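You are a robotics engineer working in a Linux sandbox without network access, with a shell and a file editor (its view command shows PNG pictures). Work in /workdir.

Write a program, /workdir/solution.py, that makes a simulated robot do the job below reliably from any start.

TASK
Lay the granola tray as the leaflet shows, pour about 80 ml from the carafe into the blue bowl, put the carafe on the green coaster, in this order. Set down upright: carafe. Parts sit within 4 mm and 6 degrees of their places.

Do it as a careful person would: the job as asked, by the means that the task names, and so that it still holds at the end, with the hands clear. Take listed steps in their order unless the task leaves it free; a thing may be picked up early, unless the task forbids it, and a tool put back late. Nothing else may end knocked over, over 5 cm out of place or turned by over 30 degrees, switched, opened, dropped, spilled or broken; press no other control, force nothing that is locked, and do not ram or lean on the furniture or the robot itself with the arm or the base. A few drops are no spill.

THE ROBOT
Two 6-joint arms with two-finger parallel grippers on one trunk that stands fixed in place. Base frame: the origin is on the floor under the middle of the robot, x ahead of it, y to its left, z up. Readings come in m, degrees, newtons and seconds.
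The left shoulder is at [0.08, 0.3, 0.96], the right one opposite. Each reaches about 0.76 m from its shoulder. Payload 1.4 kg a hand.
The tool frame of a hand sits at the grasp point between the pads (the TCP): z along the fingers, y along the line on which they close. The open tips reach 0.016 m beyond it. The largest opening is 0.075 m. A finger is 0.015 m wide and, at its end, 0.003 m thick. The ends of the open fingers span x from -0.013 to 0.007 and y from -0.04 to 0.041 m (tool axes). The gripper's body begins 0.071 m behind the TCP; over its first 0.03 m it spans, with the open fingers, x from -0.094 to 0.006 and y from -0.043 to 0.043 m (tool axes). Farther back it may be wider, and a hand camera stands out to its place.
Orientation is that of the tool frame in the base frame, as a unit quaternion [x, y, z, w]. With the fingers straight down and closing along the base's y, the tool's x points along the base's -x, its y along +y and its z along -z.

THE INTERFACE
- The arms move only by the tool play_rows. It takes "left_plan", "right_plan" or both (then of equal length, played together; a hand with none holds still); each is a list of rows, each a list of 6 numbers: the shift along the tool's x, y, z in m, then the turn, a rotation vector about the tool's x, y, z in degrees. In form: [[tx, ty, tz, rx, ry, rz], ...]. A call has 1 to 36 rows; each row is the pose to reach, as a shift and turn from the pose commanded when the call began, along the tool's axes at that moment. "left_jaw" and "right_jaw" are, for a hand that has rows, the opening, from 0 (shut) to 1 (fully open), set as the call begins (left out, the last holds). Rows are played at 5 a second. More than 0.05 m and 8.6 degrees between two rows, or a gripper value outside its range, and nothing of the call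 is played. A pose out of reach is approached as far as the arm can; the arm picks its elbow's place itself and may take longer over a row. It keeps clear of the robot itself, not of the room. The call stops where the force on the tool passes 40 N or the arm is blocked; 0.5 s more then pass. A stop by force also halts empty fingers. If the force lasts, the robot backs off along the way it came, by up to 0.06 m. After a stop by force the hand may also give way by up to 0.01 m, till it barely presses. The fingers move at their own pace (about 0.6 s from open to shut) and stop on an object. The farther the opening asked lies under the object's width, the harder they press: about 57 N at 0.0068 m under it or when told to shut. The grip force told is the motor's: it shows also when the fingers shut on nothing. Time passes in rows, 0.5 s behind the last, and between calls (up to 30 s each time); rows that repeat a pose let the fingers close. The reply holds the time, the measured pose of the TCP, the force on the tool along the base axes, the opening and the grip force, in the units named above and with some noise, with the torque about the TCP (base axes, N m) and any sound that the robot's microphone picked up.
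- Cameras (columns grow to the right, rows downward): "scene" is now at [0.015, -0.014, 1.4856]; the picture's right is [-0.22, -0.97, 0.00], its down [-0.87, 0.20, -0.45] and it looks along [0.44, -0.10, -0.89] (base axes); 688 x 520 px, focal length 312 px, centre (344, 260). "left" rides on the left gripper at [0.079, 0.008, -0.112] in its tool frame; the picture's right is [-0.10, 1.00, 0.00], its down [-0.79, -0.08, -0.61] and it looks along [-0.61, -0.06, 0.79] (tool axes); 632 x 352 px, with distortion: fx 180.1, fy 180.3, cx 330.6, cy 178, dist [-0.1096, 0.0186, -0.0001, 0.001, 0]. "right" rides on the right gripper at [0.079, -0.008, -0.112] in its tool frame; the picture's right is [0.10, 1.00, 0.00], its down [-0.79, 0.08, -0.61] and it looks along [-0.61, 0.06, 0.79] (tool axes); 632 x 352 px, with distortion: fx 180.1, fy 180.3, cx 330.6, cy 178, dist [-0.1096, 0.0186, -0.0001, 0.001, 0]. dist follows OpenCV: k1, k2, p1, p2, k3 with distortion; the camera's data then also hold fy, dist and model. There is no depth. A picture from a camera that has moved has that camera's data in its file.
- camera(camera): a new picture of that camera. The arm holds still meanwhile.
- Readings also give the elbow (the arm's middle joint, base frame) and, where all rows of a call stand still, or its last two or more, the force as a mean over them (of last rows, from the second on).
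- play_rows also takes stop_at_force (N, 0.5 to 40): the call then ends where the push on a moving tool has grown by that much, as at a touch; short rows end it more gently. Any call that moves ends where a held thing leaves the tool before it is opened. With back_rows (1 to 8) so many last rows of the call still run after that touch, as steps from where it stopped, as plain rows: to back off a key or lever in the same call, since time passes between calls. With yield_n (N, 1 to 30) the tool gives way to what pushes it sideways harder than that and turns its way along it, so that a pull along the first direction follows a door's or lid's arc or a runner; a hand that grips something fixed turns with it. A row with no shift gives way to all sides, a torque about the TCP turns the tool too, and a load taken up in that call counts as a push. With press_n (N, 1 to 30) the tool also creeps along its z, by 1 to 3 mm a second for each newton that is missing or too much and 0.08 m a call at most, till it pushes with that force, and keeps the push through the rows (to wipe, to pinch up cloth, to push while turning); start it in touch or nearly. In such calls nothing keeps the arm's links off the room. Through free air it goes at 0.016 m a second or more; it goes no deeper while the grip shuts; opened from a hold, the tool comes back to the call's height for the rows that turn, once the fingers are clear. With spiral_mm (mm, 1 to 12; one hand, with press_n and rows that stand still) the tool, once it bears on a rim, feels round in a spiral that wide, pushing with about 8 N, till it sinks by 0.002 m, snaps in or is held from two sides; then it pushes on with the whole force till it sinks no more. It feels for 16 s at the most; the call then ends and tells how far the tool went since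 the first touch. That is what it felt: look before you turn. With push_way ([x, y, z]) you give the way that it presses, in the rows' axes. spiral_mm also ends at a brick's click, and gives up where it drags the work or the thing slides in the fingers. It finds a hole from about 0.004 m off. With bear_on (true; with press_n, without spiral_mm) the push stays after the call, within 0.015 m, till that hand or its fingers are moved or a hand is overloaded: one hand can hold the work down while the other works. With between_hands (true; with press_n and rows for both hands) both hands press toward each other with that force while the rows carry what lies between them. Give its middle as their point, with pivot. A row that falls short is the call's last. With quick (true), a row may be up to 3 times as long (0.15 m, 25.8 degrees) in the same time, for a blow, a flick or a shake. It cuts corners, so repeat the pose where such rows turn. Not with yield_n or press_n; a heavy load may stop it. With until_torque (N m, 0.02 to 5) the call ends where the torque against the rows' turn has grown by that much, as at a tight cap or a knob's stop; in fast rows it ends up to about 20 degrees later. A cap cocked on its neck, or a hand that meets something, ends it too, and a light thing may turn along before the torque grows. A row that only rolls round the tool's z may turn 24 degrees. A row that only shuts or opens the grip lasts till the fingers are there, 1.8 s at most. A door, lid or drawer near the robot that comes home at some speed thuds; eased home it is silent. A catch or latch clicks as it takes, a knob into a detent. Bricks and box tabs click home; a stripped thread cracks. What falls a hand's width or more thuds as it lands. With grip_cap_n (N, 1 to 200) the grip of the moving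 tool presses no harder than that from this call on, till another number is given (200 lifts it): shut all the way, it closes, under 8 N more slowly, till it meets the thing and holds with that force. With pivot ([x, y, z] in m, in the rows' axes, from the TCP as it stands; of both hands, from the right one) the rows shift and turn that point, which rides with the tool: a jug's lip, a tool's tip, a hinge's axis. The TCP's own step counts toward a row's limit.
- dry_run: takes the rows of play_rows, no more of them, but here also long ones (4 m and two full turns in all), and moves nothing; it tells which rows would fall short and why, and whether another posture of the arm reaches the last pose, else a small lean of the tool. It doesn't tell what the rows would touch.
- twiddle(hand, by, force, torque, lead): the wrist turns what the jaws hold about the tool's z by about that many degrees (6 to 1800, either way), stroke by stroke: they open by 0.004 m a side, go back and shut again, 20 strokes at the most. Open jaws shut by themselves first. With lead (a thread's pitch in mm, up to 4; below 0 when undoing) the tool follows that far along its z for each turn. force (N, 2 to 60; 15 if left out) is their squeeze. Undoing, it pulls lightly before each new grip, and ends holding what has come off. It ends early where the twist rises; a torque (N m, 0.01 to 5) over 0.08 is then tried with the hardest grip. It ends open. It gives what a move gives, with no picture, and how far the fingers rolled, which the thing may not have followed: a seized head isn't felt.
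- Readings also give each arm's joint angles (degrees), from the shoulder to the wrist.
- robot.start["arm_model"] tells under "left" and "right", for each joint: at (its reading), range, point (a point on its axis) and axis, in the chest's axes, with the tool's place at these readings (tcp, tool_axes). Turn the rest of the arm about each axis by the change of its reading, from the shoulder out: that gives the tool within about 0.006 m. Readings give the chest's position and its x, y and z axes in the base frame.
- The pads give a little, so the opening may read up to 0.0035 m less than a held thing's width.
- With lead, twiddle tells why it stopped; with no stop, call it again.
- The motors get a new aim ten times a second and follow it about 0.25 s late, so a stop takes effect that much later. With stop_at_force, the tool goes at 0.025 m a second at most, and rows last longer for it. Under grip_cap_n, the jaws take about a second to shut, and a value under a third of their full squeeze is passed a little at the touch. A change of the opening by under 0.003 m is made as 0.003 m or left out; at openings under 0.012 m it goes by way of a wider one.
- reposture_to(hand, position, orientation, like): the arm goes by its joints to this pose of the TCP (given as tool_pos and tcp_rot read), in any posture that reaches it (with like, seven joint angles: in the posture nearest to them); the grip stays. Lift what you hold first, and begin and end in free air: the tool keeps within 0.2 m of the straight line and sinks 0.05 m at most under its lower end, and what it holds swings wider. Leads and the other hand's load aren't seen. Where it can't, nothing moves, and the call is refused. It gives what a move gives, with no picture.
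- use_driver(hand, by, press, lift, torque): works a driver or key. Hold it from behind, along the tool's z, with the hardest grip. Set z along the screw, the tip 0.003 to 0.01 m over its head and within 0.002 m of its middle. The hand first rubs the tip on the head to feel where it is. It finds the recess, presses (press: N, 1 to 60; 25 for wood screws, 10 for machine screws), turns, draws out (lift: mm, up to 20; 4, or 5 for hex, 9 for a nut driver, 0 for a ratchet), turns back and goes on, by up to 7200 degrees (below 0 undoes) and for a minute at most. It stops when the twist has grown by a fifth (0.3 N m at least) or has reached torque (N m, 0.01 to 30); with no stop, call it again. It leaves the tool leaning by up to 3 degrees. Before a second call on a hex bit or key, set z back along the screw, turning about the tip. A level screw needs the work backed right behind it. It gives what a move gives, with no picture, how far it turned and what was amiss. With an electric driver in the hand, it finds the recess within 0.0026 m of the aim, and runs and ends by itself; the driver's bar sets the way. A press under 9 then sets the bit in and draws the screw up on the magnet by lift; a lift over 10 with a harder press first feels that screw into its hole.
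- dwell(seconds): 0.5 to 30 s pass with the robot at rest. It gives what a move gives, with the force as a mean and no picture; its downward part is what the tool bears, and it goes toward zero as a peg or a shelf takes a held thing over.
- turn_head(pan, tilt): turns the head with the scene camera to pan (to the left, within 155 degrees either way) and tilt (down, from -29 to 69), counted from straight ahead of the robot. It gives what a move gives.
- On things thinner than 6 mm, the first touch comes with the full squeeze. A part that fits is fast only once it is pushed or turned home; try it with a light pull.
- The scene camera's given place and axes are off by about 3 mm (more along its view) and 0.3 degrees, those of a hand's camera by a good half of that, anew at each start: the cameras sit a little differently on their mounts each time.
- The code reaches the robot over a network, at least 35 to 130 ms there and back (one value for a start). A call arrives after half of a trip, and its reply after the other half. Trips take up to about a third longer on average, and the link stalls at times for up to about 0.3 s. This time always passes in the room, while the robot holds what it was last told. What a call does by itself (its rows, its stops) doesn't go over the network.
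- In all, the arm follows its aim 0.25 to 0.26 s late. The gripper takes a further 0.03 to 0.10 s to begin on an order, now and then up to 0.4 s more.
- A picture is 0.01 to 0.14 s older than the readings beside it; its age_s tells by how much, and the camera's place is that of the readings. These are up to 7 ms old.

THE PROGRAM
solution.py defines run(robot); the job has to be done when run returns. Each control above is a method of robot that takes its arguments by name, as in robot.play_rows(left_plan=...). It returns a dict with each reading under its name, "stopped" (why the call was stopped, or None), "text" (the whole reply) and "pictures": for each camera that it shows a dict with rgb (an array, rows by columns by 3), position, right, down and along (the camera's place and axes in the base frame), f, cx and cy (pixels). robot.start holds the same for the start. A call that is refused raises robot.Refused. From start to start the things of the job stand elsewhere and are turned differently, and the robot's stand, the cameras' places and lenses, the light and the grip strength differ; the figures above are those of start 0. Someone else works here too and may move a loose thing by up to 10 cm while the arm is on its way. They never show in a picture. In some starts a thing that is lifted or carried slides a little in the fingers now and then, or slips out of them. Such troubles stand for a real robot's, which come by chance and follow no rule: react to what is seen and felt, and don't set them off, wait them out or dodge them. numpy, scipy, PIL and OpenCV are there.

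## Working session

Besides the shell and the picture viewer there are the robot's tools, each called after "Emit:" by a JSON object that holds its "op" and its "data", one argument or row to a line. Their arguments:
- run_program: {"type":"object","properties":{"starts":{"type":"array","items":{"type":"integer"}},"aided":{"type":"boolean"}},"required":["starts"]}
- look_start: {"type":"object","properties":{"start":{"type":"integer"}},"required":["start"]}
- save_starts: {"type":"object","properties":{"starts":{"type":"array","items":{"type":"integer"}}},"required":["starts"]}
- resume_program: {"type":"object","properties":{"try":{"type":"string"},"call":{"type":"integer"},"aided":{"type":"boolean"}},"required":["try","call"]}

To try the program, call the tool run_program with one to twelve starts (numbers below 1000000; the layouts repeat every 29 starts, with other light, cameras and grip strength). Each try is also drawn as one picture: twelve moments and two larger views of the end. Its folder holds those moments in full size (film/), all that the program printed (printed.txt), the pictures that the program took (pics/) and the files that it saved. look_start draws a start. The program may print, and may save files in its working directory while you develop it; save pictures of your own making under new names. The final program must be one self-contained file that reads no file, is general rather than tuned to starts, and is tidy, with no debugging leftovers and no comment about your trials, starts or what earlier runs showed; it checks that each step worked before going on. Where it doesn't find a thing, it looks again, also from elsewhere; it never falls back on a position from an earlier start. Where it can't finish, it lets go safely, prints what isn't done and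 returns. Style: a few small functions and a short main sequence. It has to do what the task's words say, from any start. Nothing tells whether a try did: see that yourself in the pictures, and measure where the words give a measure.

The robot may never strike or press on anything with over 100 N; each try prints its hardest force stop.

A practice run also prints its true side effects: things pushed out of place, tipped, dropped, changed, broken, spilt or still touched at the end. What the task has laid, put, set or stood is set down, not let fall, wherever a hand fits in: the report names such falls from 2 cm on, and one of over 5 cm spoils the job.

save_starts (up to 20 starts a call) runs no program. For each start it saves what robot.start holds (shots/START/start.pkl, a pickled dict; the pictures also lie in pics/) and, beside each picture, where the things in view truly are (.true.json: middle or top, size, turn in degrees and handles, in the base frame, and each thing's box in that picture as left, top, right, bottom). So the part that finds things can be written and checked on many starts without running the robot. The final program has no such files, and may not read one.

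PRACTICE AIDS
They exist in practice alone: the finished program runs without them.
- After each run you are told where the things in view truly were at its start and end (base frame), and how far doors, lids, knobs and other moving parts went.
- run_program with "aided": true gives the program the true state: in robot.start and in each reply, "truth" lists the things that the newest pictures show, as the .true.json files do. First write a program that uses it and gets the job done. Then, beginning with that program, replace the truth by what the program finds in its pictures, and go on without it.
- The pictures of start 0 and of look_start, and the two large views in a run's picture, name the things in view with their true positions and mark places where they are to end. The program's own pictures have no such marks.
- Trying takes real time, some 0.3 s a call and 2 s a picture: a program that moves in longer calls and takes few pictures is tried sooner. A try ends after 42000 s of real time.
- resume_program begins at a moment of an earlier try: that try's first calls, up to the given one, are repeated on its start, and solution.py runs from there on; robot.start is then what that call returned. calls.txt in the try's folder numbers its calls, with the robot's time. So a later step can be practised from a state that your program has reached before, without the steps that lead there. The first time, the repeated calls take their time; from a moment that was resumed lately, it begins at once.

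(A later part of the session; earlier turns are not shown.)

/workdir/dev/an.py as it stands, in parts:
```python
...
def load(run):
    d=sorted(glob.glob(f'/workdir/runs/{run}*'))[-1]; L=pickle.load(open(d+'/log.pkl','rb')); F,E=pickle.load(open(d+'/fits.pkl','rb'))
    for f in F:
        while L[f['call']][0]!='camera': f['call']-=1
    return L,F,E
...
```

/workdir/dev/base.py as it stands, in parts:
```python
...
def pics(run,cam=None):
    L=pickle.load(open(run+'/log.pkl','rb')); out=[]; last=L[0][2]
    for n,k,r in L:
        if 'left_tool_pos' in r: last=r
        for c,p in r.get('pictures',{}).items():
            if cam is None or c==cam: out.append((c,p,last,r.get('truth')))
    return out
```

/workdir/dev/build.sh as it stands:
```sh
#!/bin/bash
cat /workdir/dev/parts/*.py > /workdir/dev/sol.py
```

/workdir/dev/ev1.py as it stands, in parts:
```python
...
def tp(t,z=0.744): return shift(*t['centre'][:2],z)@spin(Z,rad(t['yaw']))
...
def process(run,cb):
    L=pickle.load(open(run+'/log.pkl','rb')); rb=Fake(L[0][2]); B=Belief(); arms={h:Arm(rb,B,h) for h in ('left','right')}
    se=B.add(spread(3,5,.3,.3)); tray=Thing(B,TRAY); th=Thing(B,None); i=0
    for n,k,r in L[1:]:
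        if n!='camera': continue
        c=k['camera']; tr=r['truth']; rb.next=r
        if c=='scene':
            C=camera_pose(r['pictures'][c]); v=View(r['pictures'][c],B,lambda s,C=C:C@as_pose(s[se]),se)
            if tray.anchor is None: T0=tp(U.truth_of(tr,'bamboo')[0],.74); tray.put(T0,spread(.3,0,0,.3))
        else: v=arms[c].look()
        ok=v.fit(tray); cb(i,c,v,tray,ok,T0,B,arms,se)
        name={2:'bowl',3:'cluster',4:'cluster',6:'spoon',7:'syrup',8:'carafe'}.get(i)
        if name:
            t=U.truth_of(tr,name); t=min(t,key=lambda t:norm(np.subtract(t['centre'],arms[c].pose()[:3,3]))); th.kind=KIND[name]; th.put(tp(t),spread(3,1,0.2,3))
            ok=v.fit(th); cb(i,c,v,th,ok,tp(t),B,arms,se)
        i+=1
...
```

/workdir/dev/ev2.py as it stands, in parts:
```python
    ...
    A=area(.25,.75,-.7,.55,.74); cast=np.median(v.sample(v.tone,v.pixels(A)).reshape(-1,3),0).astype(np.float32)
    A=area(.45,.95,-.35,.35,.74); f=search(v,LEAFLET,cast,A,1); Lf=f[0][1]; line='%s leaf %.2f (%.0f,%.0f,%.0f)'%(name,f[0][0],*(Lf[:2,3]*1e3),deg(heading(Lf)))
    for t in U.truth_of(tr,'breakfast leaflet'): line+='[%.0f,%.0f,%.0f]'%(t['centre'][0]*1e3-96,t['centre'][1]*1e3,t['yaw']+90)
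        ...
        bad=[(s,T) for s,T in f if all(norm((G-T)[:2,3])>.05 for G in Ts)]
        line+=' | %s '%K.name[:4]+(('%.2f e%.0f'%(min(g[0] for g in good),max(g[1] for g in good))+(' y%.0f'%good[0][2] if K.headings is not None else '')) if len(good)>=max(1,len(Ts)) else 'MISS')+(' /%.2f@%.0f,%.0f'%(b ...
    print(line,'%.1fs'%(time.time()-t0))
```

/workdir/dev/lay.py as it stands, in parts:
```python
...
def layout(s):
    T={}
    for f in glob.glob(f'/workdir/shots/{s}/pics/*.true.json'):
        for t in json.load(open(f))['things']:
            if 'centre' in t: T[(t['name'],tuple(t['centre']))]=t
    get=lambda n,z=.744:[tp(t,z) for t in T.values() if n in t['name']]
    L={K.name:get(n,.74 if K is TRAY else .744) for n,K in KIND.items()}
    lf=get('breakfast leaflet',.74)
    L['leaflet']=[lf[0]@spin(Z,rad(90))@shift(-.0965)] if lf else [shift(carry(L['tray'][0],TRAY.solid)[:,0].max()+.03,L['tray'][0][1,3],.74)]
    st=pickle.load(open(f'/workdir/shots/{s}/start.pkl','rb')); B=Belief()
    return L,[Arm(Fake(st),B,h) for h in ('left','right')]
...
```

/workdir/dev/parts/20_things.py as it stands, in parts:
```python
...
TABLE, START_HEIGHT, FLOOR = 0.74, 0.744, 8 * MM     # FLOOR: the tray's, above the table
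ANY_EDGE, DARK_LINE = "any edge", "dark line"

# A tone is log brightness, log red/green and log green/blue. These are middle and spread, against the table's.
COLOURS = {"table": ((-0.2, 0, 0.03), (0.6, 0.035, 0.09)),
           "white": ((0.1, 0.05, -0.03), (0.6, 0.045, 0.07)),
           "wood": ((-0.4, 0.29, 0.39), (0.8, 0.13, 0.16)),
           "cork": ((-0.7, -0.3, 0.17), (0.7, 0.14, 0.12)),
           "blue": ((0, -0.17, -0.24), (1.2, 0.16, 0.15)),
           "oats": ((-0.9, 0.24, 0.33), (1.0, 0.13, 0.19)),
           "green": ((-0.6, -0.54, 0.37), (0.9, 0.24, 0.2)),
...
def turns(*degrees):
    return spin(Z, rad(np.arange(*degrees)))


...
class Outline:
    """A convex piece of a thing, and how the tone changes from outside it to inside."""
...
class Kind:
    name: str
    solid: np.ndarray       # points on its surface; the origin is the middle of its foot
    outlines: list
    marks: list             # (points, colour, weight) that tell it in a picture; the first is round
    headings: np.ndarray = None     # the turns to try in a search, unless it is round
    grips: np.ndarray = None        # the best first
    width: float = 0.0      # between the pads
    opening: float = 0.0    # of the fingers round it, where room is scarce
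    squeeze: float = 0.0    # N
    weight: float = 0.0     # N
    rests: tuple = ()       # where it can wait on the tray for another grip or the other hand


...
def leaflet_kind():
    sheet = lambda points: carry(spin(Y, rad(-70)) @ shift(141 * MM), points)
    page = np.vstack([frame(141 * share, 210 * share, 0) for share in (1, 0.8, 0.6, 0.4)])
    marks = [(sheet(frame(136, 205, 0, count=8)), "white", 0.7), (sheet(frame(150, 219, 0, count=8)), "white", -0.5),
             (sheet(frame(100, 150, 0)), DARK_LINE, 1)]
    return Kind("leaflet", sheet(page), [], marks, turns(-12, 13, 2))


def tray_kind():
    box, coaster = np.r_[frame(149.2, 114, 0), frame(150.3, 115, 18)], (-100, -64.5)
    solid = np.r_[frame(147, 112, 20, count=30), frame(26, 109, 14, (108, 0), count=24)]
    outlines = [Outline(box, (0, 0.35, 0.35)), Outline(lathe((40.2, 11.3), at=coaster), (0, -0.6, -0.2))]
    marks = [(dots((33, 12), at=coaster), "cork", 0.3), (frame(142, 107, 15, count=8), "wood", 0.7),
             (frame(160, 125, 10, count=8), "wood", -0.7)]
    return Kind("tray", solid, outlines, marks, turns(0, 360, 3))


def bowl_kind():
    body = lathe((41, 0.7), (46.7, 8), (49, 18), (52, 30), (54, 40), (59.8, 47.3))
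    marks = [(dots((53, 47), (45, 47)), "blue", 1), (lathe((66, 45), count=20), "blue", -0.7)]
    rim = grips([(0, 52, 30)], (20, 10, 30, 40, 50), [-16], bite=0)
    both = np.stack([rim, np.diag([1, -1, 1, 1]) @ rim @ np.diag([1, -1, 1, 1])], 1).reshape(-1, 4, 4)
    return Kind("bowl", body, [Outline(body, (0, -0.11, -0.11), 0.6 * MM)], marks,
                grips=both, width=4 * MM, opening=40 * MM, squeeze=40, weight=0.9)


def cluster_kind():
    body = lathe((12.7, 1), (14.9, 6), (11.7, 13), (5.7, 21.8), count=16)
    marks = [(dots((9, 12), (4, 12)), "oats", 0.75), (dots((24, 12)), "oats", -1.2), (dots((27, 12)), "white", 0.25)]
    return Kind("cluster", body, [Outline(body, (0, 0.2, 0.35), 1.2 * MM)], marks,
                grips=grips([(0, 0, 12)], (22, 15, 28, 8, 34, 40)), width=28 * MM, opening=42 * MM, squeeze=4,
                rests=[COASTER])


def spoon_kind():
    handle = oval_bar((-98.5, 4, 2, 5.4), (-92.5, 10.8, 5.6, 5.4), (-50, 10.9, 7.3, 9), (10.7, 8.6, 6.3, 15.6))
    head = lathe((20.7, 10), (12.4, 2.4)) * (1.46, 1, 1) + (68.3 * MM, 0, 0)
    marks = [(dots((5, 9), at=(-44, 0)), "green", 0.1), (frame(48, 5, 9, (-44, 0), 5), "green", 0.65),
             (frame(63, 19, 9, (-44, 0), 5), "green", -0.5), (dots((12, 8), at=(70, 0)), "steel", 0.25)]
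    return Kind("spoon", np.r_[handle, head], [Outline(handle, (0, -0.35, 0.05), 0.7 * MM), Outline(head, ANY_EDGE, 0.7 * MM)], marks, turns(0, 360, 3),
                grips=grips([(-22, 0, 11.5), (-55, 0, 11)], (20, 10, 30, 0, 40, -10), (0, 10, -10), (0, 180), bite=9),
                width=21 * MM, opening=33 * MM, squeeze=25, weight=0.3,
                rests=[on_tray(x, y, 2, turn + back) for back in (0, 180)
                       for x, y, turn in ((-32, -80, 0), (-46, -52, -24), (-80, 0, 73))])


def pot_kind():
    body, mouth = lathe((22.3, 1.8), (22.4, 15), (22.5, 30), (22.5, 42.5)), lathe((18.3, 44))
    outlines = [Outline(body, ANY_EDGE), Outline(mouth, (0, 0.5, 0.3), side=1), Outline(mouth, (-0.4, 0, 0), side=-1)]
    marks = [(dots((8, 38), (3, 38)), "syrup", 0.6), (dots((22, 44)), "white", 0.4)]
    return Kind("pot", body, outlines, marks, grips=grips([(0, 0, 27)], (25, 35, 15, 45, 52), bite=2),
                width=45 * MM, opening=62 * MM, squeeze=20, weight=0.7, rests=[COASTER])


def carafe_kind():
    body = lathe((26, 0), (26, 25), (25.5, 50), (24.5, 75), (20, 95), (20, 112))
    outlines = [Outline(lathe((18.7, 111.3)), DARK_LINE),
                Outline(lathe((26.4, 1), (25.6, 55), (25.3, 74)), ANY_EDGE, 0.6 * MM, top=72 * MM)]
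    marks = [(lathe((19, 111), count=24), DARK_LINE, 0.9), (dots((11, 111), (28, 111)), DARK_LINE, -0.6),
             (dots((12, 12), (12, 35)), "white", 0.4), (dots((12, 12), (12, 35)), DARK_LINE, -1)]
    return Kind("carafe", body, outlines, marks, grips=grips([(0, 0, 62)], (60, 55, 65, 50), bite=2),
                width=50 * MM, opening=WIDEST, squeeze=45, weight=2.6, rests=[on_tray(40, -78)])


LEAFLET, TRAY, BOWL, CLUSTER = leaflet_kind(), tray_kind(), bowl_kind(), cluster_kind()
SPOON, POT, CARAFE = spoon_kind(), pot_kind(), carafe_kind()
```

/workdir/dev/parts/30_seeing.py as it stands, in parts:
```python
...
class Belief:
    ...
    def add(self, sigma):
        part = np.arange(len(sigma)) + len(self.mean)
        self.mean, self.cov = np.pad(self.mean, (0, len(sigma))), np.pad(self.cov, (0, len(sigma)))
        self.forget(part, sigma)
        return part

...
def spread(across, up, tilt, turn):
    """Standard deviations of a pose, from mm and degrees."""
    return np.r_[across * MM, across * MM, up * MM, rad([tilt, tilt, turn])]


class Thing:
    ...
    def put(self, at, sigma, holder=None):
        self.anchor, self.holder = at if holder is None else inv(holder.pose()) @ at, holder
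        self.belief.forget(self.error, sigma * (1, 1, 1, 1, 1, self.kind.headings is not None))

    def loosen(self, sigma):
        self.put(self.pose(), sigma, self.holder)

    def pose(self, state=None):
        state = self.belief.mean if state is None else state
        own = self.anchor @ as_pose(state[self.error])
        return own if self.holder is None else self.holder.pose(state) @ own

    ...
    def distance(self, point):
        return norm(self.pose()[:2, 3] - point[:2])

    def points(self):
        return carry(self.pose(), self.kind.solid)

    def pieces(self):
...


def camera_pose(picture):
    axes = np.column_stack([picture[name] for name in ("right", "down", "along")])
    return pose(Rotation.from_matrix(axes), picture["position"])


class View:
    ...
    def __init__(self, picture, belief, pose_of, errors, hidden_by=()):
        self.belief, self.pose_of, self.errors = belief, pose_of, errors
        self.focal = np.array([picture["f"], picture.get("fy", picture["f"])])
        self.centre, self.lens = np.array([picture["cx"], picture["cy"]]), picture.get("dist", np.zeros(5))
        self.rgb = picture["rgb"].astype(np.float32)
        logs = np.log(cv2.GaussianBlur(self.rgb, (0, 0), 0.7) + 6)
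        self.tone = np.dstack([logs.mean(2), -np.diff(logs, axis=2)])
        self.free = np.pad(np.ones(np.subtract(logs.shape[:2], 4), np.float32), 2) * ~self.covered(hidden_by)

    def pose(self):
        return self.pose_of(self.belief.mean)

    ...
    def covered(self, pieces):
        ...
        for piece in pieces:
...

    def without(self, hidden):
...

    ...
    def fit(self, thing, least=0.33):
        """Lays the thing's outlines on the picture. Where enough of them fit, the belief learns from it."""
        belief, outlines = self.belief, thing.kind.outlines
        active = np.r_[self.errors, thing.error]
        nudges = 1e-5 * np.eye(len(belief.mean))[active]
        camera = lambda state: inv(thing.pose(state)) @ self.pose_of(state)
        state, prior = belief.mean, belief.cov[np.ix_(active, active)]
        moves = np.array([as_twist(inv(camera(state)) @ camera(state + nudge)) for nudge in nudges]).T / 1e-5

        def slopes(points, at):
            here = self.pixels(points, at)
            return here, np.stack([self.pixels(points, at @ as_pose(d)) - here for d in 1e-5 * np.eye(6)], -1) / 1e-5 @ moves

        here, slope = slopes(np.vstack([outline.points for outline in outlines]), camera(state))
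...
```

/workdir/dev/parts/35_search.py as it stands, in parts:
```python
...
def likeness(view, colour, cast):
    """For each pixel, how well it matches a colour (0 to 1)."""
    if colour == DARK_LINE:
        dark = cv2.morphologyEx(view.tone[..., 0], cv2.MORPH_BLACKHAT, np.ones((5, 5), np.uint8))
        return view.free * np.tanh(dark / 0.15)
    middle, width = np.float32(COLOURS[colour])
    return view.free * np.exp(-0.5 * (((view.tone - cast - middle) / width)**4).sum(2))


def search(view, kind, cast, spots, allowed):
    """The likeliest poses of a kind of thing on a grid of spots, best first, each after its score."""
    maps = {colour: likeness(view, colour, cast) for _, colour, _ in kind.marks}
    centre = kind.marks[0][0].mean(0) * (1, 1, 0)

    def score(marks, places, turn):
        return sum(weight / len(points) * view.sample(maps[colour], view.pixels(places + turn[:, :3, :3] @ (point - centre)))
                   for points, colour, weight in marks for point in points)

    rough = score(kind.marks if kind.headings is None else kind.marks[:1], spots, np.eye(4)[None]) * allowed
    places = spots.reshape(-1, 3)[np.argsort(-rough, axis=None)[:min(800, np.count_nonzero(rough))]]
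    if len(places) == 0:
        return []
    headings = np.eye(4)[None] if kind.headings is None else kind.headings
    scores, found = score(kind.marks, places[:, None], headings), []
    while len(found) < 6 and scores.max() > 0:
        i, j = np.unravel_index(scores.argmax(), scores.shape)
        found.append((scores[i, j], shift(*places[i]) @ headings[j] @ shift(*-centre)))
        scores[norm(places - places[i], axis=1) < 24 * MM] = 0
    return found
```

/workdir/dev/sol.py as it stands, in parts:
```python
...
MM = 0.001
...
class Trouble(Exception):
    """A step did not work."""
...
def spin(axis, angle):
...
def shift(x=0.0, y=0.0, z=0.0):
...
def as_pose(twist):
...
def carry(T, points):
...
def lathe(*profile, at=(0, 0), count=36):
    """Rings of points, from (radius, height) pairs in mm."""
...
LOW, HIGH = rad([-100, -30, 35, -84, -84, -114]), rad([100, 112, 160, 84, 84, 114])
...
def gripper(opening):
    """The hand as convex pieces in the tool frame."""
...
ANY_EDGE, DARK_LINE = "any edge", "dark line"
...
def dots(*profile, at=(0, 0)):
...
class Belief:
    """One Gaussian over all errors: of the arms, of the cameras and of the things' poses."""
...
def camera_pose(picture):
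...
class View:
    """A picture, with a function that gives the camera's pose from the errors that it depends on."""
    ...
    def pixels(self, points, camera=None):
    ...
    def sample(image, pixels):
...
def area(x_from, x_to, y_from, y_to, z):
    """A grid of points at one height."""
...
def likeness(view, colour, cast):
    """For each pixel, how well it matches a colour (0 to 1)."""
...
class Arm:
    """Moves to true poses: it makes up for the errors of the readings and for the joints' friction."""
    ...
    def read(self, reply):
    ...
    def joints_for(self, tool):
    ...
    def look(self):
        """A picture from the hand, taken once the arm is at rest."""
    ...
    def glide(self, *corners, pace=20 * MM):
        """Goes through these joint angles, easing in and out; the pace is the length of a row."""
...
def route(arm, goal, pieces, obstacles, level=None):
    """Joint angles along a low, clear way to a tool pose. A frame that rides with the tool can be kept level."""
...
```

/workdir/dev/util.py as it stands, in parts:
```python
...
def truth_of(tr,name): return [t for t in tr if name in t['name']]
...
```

View /workdir/dev/a.png

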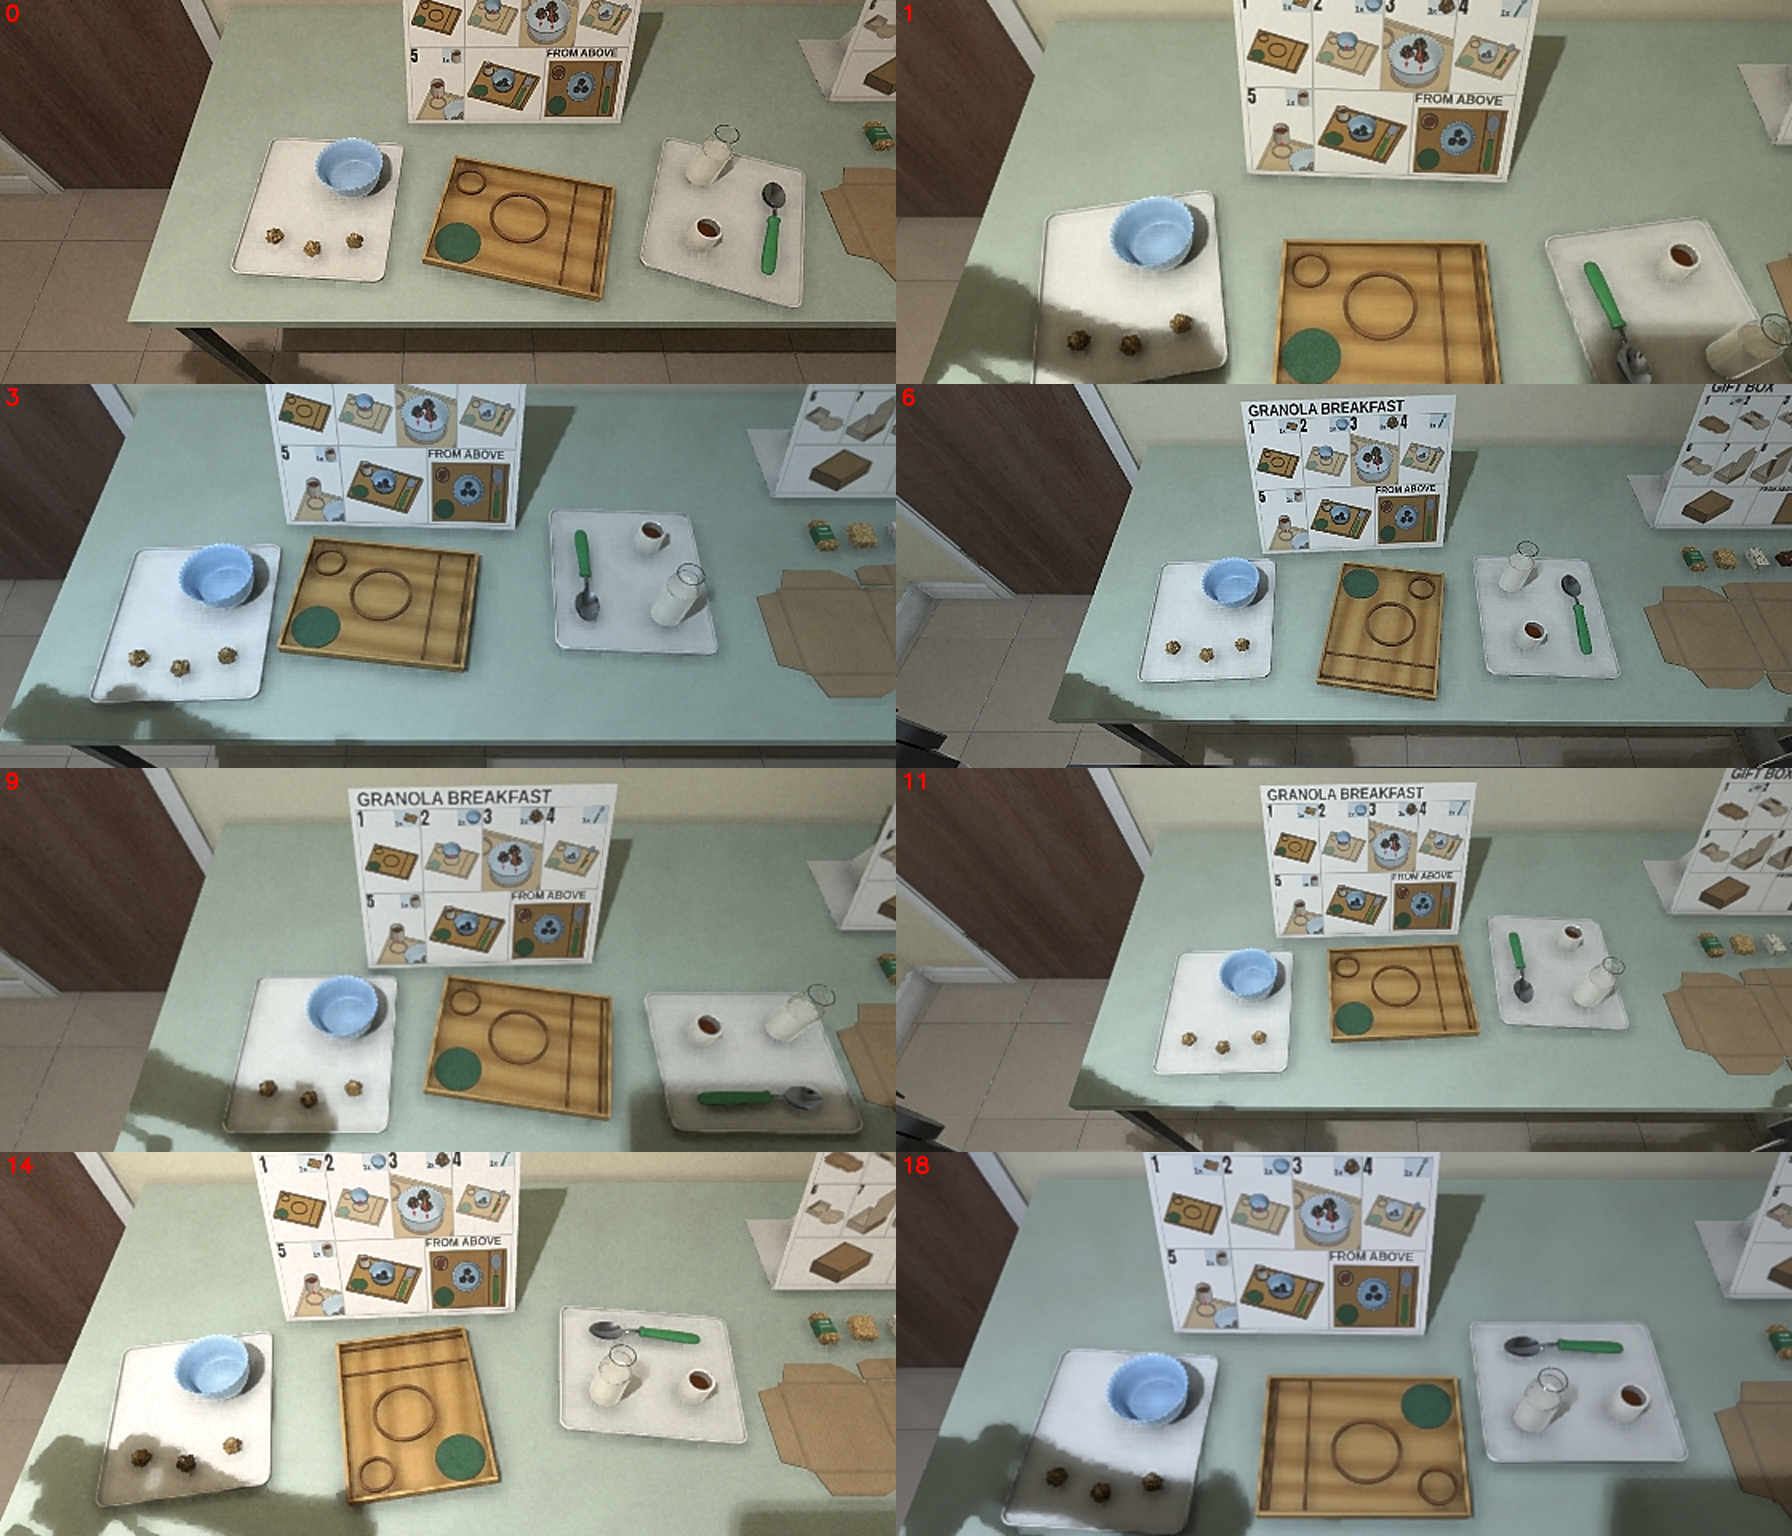

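```bash
cd /workdir/dev; cat > v2.py <<'E'
from ev1 import *
np.set_printoptions(precision=2,suppress=True,linewidth=200)
for s in (0,1,3,6,9,11,14,18):
    c,p,r,tr=U.pics(f'/workdir/runs/009_start{s}')[3]
    C=camera_pose(p); v=View(p,Belief(),lambda s:C,[])
    A=area(.25,.75,-.7,.55,.74); cast=np.median(v.sample(v.tone,v.pixels(A)).reshape(-1,3),0).astype(np.float32)
    at=lambda T,P:np.median(v.sample(v.tone,v.pixels(carry(T,P))[None])[0],0)-cast
    print(s,'cast',cast)
    for t in U.truth_of(tr,'cluster'): T=tp(t); print('   cl',at(T,dots((9,12),(4,12))),at(T,dots((26,12))),end='')
    print()
    T=tp(U.truth_of(tr,'carafe')[0]); D=likeness(v,DARK_LINE,cast)
    print('   milk',at(T,dots((12,12),(12,35))),'ring',at(T,dots((45,0))),'rim',[round(float(v.sample(D,v.pixels(carry(shift(dx,dy)@T,lathe((19,111),count=24)))[None]).mean()),2) for dx,dy in [max(itertools.product(np.arange(-.02,.02,.002),repeat=2),key=lambda d:v.sample(D,v.pixels(carry(shift(*d)@T,lathe((19,111),count=24)))[None]).mean())]],
      'syrup',at(tp(U.truth_of(tr,'syrup')[0]),dots((8,38),(3,38))))
E
python v2.py
```

```text
0 cast [5.   0.03 0.14]
   cl [-0.41  0.2   0.27] [ 0.33  0.02 -0.06]   cl [-0.26  0.19  0.28] [ 0.33  0.01 -0.05]   cl [-0.43  0.21  0.32] [ 0.32  0.01 -0.06]
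   milk [ 0.17  0.04 -0.01] ring [ 0.15  0.02 -0.04] rim [0.82] syrup [-1.33  0.59  0.56]
1 cast [ 5.02 -0.05  0.13]
   cl [-1.38  0.31  0.46] [-0.46  0.13  0.07]   cl [-1.15  0.3   0.43] [-0.47  0.13  0.07]   cl [-0.53  0.22  0.26] [ 0.35  0.06 -0.07]
   milk [-0.3   0.11  0.07] ring [-0.48  0.11  0.08] rim [0.8] syrup [-1.33  0.64  0.64]
3 cast [ 4.96 -0.12  0.01]
   cl [-0.41  0.21  0.28] [ 0.43  0.04 -0.05]   cl [-0.29  0.2   0.25] [ 0.42  0.03 -0.05]   cl [-0.39  0.21  0.27] [ 0.4   0.03 -0.05]
   milk [ 0.17  0.04 -0.01] ring [ 0.13  0.04 -0.04] rim [0.82] syrup [-1.17  0.46  0.26]
6 cast [ 4.99 -0.12  0.03]
   cl [-0.23  0.2   0.18] [ 0.37  0.05 -0.05]   cl [-0.25  0.21  0.23] [ 0.33  0.06 -0.05]   cl [-0.26  0.19  0.21] [ 0.33  0.06 -0.05]
   milk [ 0.17  0.07 -0.01] ring [ 0.13  0.06 -0.04] rim [0.81] syrup [-0.1   0.15  0.01]
9 cast [ 5.01 -0.04  0.08]
   cl [-0.71  0.22  0.29] [ 0.27  0.03 -0.05]   cl [-0.8   0.25  0.34] [-0.14  0.06  0.02]   cl [-0.27  0.18  0.24] [ 0.38  0.01 -0.06]
   milk [ 0.2   0.03 -0.02] ring [ 0.19  0.02 -0.05] rim [0.74] syrup [-1.22  0.56  0.44]
11 cast [ 5.11 -0.09  0.05]
   cl [-0.36  0.21  0.22] [ 0.3   0.06 -0.05]   cl [-0.41  0.21  0.21] [ 0.28  0.06 -0.05]   cl [-0.3   0.22  0.24] [ 0.28  0.06 -0.05]
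   milk [ 0.14  0.07 -0.01] ring [ 0.07  0.06 -0.04] rim [0.73] syrup [-1.11  0.4   0.17]
14 cast [ 5.18 -0.01  0.11]
   cl [-1.06  0.28  0.39] [-0.27  0.09  0.06]   cl [-0.96  0.2   0.27] [-0.15  0.06  0.03]   cl [-0.23  0.18  0.21] [ 0.36  0.02 -0.07]
   milk [ 0.21  0.04 -0.02] ring [ 0.18  0.03 -0.05] rim [0.77] syrup [-1.26  0.58  0.45]
18 cast [ 4.93 -0.06  0.02]
   cl [-1.41  0.27  0.43] [-0.5   0.07  0.07]   cl [-1.49  0.28  0.45] [-0.5   0.08  0.08]   cl [-1.23  0.25  0.38] [-0.42  0.06  0.02]
   milk [ 0.22  0.04 -0.02] ring [ 0.21  0.02 -0.05] rim [0.79] syrup [-1.2   0.55  0.41]
```

```bash
cd /workdir/dev; python - <<'E'
import re
def sub(f,a,b):
    s=open(f).read(); assert s.count(a)==1,(f,a,s.count(a)); open(f,'w').write(s.replace(a,b))
f='parts/20_things.py'
sub(f,'''# A tone is log brightness, log red/green and log green/blue. These are middle and spread, against the table's.
COLOURS = {"table": ((-0.2, 0, 0.03), (0.6, 0.035, 0.09)),
           "white": ((0.1, 0.05, -0.03), (0.6, 0.045, 0.07)),
''','''# A tone is log brightness, log red/green and log green/blue. These are middle and spread, against the table's;
# the oats are measured against what lies round them.
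SHADE = np.float32((-0.7, 0.06, 0.12))
COLOURS = {"white": ((0.1, 0.05, -0.03), (0.6, 0.045, 0.07)),
''')
sub(f,'''"oats": ((-0.9, 0.24, 0.33), (1.0, 0.13, 0.19)),''','''"oats": ((-1.1, 0.2, 0.38), (0.8, 0.14, 0.22)),''')
sub(f,'''    marks: list             # (points, colour, weight) that tell it in a picture; the first is round
''','''    marks: list             # (points, colour, weight) that tell it in a picture; the first is round
    least: float            # the score that its marks have to reach
''')
sub(f,'[], marks, turns(-12, 13, 2))','[], marks, 0.4, turns(-12, 13, 2))')
sub(f,'outlines, marks, turns(0, 360, 3))','outlines, marks, 0.55, turns(0, 360, 3))')
sub(f,'''0.6 * MM)], marks,
                grips=both''','''0.6 * MM)], marks, 0.45,
                grips=both''')
sub(f,'''marks = [(dots((9, 12), (4, 12)), "oats", 0.75), (dots((24, 12)), "oats", -1.2), (dots((27, 12)), "white", 0.25)]''',
 '''marks = [(dots((9, 12), (4, 12)), "oats", 1), (dots((22, 12), (27, 12)), "oats", -1.5)]''')
sub(f,'1.2 * MM)], marks,\n','1.2 * MM)], marks, 0.45,\n')
sub(f,'''    return Kind("spoon", np.r_[handle, head], [Outline(handle, (0, -0.35, 0.05), 0.7 * MM), Outline(head, ANY_EDGE, 0.7 * MM)], marks, turns(0, 360, 3),
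''','''    outlines = [Outline(handle, (0, -0.35, 0.05), 0.7 * MM), Outline(head, ANY_EDGE, 0.7 * MM)]
    return Kind("spoon", np.r_[handle, head], outlines, marks, 0.55, turns(0, 360, 3),
''')
sub(f,'Kind("pot", body, outlines, marks, ','Kind("pot", body, outlines, marks, 0.55, ')
sub(f,'Kind("carafe", body, outlines, marks, ','Kind("carafe", body, outlines, marks, 0.7, ')
f='parts/30_seeing.py'
sub(f,'''        logs = np.log(cv2.GaussianBlur(self.rgb, (0, 0), 0.7) + 6)
        self.tone = np.dstack([logs.mean(2), -np.diff(logs, axis=2)])
        self.free = np.pad(np.ones(np.subtract(logs.shape[:2], 4), np.float32), 2) * ~self.covered(hidden_by)
''','''        self.tone = tone_of(self.rgb)
        self.free = np.pad(np.ones(np.subtract(self.rgb.shape[:2], 4), np.float32), 2) * ~self.covered(hidden_by)
''')
sub(f,'''def camera_pose(picture):''','''def tone_of(rgb):
    logs = np.log(cv2.GaussianBlur(rgb, (0, 0), 0.7) + 6)
    return np.dstack([logs.mean(2), -np.diff(logs, axis=2)])


def camera_pose(picture):''')
f='parts/35_search.py'
sub(f,'''    middle, width = np.float32(COLOURS[colour])
    return view.free * np.exp(-0.5 * (((view.tone - cast - middle) / width)**4).sum(2))
''','''    if colour == "oats":
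        cast = tone_of(cv2.medianBlur(view.rgb.astype(np.uint8), 41).astype(np.float32))
    middle, width = np.float32(COLOURS[colour])
    shades = (0, 0.5, 1) if colour == "white" else (0,)
    misses = [np.square(np.square((view.tone - cast - middle - shade * SHADE) / width)).sum(2) for shade in shades]
    return view.free * np.exp(-0.5 * np.min(misses, 0))
''')
E
cat > parts/60_table.py <<'E'
# ---------------------------------------------------------------- the table

ROUGH, STANDING, SLID = spread(10, 2, 1, 6), spread(1.5, 0.5, 0.5, 1.5), spread(1.5, 3, 4, 3)


class Table:
    """The robot, and what it knows of the things before it."""

    def __init__(self, robot):
        self.robot, self.belief = robot, Belief()
        self.arms = [Arm(robot, self.belief, side) for side in ("left", "right")]
        self.head_error = self.belief.add(spread(3, 5, 0.3, 0.3))
        self.things = [Thing(self.belief, kind) for kind in (TRAY, LEAFLET, BOWL, SPOON, POT, CARAFE, *[CLUSTER] * 3)]
        self.tray, self.leaflet, self.bowl, self.spoon, self.pot, self.carafe, *self.clusters = self.things
        self.first_level, self.poured = None, 0

    def others(self, thing=None):
        return [other for other in self.things if other is not thing and other.anchor is not None]

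    def obstacles(self, but=None):
        return np.vstack([np.zeros((0, 3))] + [other.points() for other in self.others(but)])

    def see(self, view, thing):
        """Fits a thing to a picture, as far as the things before it let it show."""
        eye = view.pose()[:3, 3]
        nearer = [other for other in self.others(thing) if other.kind.grips is not None and
                  (thing is self.tray or other.distance(eye) < thing.distance(eye))]
        hidden = view.covered([outline for other in nearer for outline in other.pieces()])
        if thing.kind is CLUSTER and thing.distance(self.bowl.pose()[:3, 3]) < 50 * MM:
            wall = view.covered(self.bowl.pieces()) & ~view.covered([carry(self.bowl.pose(), lathe((57, 48)))])
            hidden = wall | view.covered([other.points() for other in nearer if other is not self.bowl])
        return view.without(hidden).fit(thing)

    def spot(self, view, thing, *doubts):
        """Fits a thing where it is believed to be, and failing that with more and more doubt."""
        for doubt in (None, *doubts):
            if doubt is not None:
                thing.loosen(doubt)
            if self.see(view, thing):
                return True
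        return False

    def head_view(self, pan=0, tilt=62):
        self.robot.turn_head(pan=pan, tilt=tilt)
        picture = self.robot.camera(camera="scene")["pictures"]["scene"]
        return View(picture, self.belief, lambda state: camera_pose(picture) @ as_pose(state[self.head_error]),
                    self.head_error)

    def hand_view(self, arm, point, lean, turn, height):
        """A picture from a hand that stands above a point and somewhat before it; in degrees and mm."""
        way = np.arctan2(*(point - arm.base)[1::-1]) + rad(turn)
        tool = shift(*point) @ spin(Z, way) @ grips([(-110, 0, height)], [lean])[0]
        self.travel(arm, arm.pose(joints=np.clip(arm.joints_for(tool), LOW + rad(15), HIGH - rad(15))))
        return arm.look()

    def tray_views(self, arm):
        for stance in ((15, 0, 210), (35, 35, 150), (15, -35, 150)):
            view = self.hand_view(arm, self.tray.pose()[:3, 3], *stance)
            if not self.see(view, self.tray):
                raise Trouble(f"the {arm.side} hand does not see the tray")
            yield view

    def travel(self, arm, tool):
        arm.glide(*route(arm, tool, gripper(arm.opening), self.obstacles()), pace=35 * MM)

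    def park(self, arm):
        if norm(arm.joints - arm.parking) > rad(12):
            self.travel(arm, arm.pose(joints=arm.parking))

    def take_turn(self, arm):
        """Gets the other arm out of the way. An arm's first turn begins with some looks at the tray."""
        for other in self.arms:
            if other is not arm:
                self.park(other)
        arm.calibrated = arm.calibrated or bool(list(self.tray_views(arm)))


def seek(table, view, cast, thing, known):
    """Searches a picture for a thing, near its last place if it has one and apart from the known things."""
    kind, loose = thing.kind, thing.kind.grips is not None
    spots = area(0.15, 0.95, -0.8, 0.7, START_HEIGHT if loose else TABLE)
    near = thing if thing.anchor is not None else {"cluster": table.bowl, "carafe": table.pot}.get(kind.name)
    allowed = norm(spots - near.pose()[:3, 3], axis=2) < 0.3 if near in table.others() else True
    if loose:
        x, y, _ = np.moveaxis(carry(inv(table.leaflet.pose()), spots), -1, 0)
        allowed &= (x < -0.02) | (np.abs(y) > 0.3)
        x, y, _ = np.moveaxis(carry(inv(table.tray.pose()), spots), -1, 0)
        spots[(np.abs(x) < 0.15) & (np.abs(y) < 0.115), Z] = TABLE + FLOOR + 2 * MM
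    small = [piece for other in known if other.kind in (SPOON, POT, CLUSTER) for piece in other.pieces()]
    hidden = cv2.dilate(view.covered(small).astype(np.uint8), np.ones((3, 3))) > 0
    score, at = search(view.without(hidden), kind, cast, spots, allowed)
    if score > kind.least:
        thing.put(at, ROUGH if loose else spread(12, 0, 0, 4))
        table.see(view, thing)
    return score > kind.least


def lookouts(table):
    """Pictures of the table: from the head, and then from the hands."""
    for pan, tilt in ((0, 62), (-20, 54), (20, 54)):
        yield table.head_view(pan, tilt)
    for arm in table.arms if table.tray in table.others() else ():
        table.take_turn(arm)
        for share, turn in itertools.product((1.3, 0.4), (25, -25)):
            yield table.hand_view(arm, np.array([0.5, share * arm.base[Y], TABLE]), 15, turn, 240)


def survey(table, needed):
    """Finds the things that are not laid yet, and looks from elsewhere until it has the one that is needed."""
    for arm in table.arms:
        table.park(arm)
    known, cast = [thing for thing in table.things if thing.holder is not None], None
    for view in lookouts(table):
        top = view.pixels(area(0.25, 0.75, -0.7, 0.55, TABLE))
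        cast = np.median(view.sample(view.tone, top)[view.sample(view.free, top) > 0.99], 0)
        for thing in table.things:
            stayed = thing in table.others() and (thing is table.leaflet or thing is table.tray and table.see(view, thing))
            if thing not in known and (stayed or seek(table, view, cast, thing, known)):
                known.append(thing)
            if thing not in known and thing.kind.grips is None:
                break
        if needed in known and table.tray in known and len(table.others()) == len(table.things):
            return
    raise Trouble("not found: " + ", ".join(thing.kind.name for thing in table.things if thing not in known))


E
python - <<'E'
def sub(f,a,b):
    s=open(f).read(); assert s.count(a)==1,(f,a,s.count(a)); open(f,'w').write(s.replace(a,b))
f='/workdir/dev/parts/35_search.py'
s=open(f).read(); i=s.index('    rough = score(')
s=s[:i]+'''    rough = score(kind.marks if kind.headings is None else kind.marks[:1], spots, np.eye(4)[None]) * allowed
    places = spots.reshape(-1, 3)[np.argsort(-rough, axis=None)[:np.clip(np.count_nonzero(rough), 1, 800)]]
    headings = np.eye(4)[None] if kind.headings is None else kind.headings
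    scores = score(kind.marks, places[:, None], headings)
    i, j = np.unravel_index(scores.argmax(), scores.shape)
    return scores[i, j], shift(*places[i]) @ headings[j] @ shift(*-centre)


'''
s=s.replace('"""The likeliest poses of a kind of thing on a grid of spots, best first, each after its score."""','"""The score and the pose of the best match for a kind of thing on a grid of spots."""')
open(f,'w').write(s)
sub('/workdir/dev/parts/30_seeing.py','''        belief, outlines = self.belief, thing.kind.outlines
''','''        belief, outlines = self.belief, thing.kind.outlines
        if not outlines:
            return False
''')
E
cat > ev3.py <<'E'
"""the real survey on stored head pictures: true score / best false score"""
from ev1 import *
import glob,json,sol
TN={'tray':'bamboo','bowl':'bowl','cluster':'cluster','spoon':'spoon','pot':'syrup','carafe':'carafe','leaflet':'breakfast leaflet'}
def cases(pats):
    for pat in pats:
      for d in sorted(glob.glob(f'/workdir/runs/{pat}*')):
        L=pickle.load(open(d+'/log.pkl','rb')); r=[x[2] for x in L if x[0]=='camera' and x[1]['camera']=='scene'][0]
        yield d.split('/')[-1],L[0][2],r
search0=sol.search
class R:
    def __init__(s,st,r): s.start=st; s.r=r
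    def turn_head(s,**k): pass
    def camera(s,**k): return s.r
for name,st,r in cases(sys.argv[1:]):
    T=sol.Table(R(st,r)); T.park=lambda a:0; sol.lookouts=lambda t:[t.head_view()]; out=[]; tr=r.get('truth') or []
    def spy(view,kind,cast,spots,allowed):
        s,P=search0(view,kind,cast,spots,allowed); Ts=[t['centre'] for t in U.truth_of(tr,TN[kind.name]) if 'centre' in t] or [P[:3,3]]
        if kind is LEAFLET: out.append('leaf %.2f'%s); return s,P
        e=min(norm(np.subtract(c,P[:3,3])[:2]) for c in Ts); far=np.all([norm((spots-c)[...,:2],axis=2)>(.14 if kind in(TRAY,SPOON) else .05) for c in Ts],0)
        s2,P2=search0(view,kind,cast,spots,allowed&far)
        out.append('%s %.2f%s/%.2f'%(kind.name[:3],s,' WRONG' if e>.025 else '',s2)+('@%.0f,%.0f'%tuple(P2[:2,3]*100) if s2>kind.least else '')); return s,P
    sol.search=spy; t0=time.time()
    try: sol.survey(T,T.bowl)
    except Trouble as e: out.append(str(e))
    es=[min(norm(np.subtract(t['centre'],th.pose()[:3,3])[:2]) for t in U.truth_of(tr,TN[th.kind.name]) if 'centre' in t)*1e3 for th in T.others() if th is not T.leaflet and U.truth_of(tr,TN[th.kind.name])]
    print(name[4:],' '.join(out),'e',np.round(es).astype(int),'%.1fs'%(time.time()-t0))
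E
./build.sh; python ev3.py 009 014
```

```text
start0 tra 0.88/0.41 leaf 0.73 bow 0.71/0.26 spo 0.97/0.34 pot 0.90/0.40 car 1.05/0.58 clu 0.97/0.55@63,-1 clu 0.96/0.55@63,-1 clu 0.93/0.56@63,-1 e [ 5  6  9  7 12  4  4  4] 6.1s
start1 tra 0.94/0.48 leaf 0.62 bow 0.82/0.25 spo 0.94/0.42 pot 0.90/0.71@29,36 car 0.89/0.60 clu 0.96/0.63@24,9 clu 0.95/0.63@24,9 clu 0.92/0.62@24,9 e [5 3 4 4 7 5 4 5] 6.0s
start11 tra 0.88/0.44 leaf 0.66 bow 0.77/0.25 spo 0.75/0.29 pot 0.74/0.48 car 0.93/0.53 clu 0.87/0.55@59,4 clu 0.87/0.55@59,4 clu 0.85/0.54@59,4 e [3 5 4 3 9 3 2 3] 6.3s
start14 tra 0.94/0.49 leaf 0.69 bow 0.72/0.27 spo 0.95/0.33 pot 0.97/0.59@34,48 car 0.99/0.55 clu 0.98/0.68@56,19 clu 0.95/0.68@56,19 clu 0.94/0.67@56,19 e [2 7 5 4 5 7 5 6] 6.5s
start18 tra 0.97/0.49 leaf 0.65 bow 0.70/0.26 spo 0.93/0.31 pot 0.97/0.55 car 0.97/0.55 clu 0.99/0.71@48,12 clu 0.95/0.71@48,12 clu 0.89/0.71@47,12 e [7 8 8 6 9 6 6 6] 6.1s
start3 tra 0.91/0.46 leaf 0.72 bow 0.75/0.28 spo 0.83/0.35 pot 0.91/0.40 car 1.04/0.59 clu 0.95/0.67@63,24 clu 0.94/0.68@63,24 clu 0.93/0.69@63,24 e [3 3 2 2 4 1 1 1] 6.5s
start6 tra 0.92/0.49 leaf 0.69 bow 0.75/0.26 spo 0.98/0.35 pot 0.84/0.49 car 0.98/0.57 clu 0.94/0.65@63,1 clu 0.93/0.65@63,1 clu 0.91/0.66@63,1 e [10 10 16 12 19  9  8  8] 6.1s
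start9 tra 0.94/0.46 leaf 0.60 bow 0.73/0.27 spo 0.95/0.26 pot 0.95/0.54 car 1.01/0.56 clu 0.94/0.53@50,1 clu 0.91/0.54@50,1 clu 0.85/0.53@50,1 e [1 4 3 2 8 3 2 4] 6.0s
start15 tra 0.88/0.44 leaf 0.68 bow 0.74/0.26 spo 0.97/0.33 pot 0.96/0.43 car 0.90/0.57 clu 0.92/0.54@34,6 clu 0.91/0.54@34,6 clu 0.89/0.55@34,6 e [ 6 10  7  6 10  8  9  8] 5.8s
```

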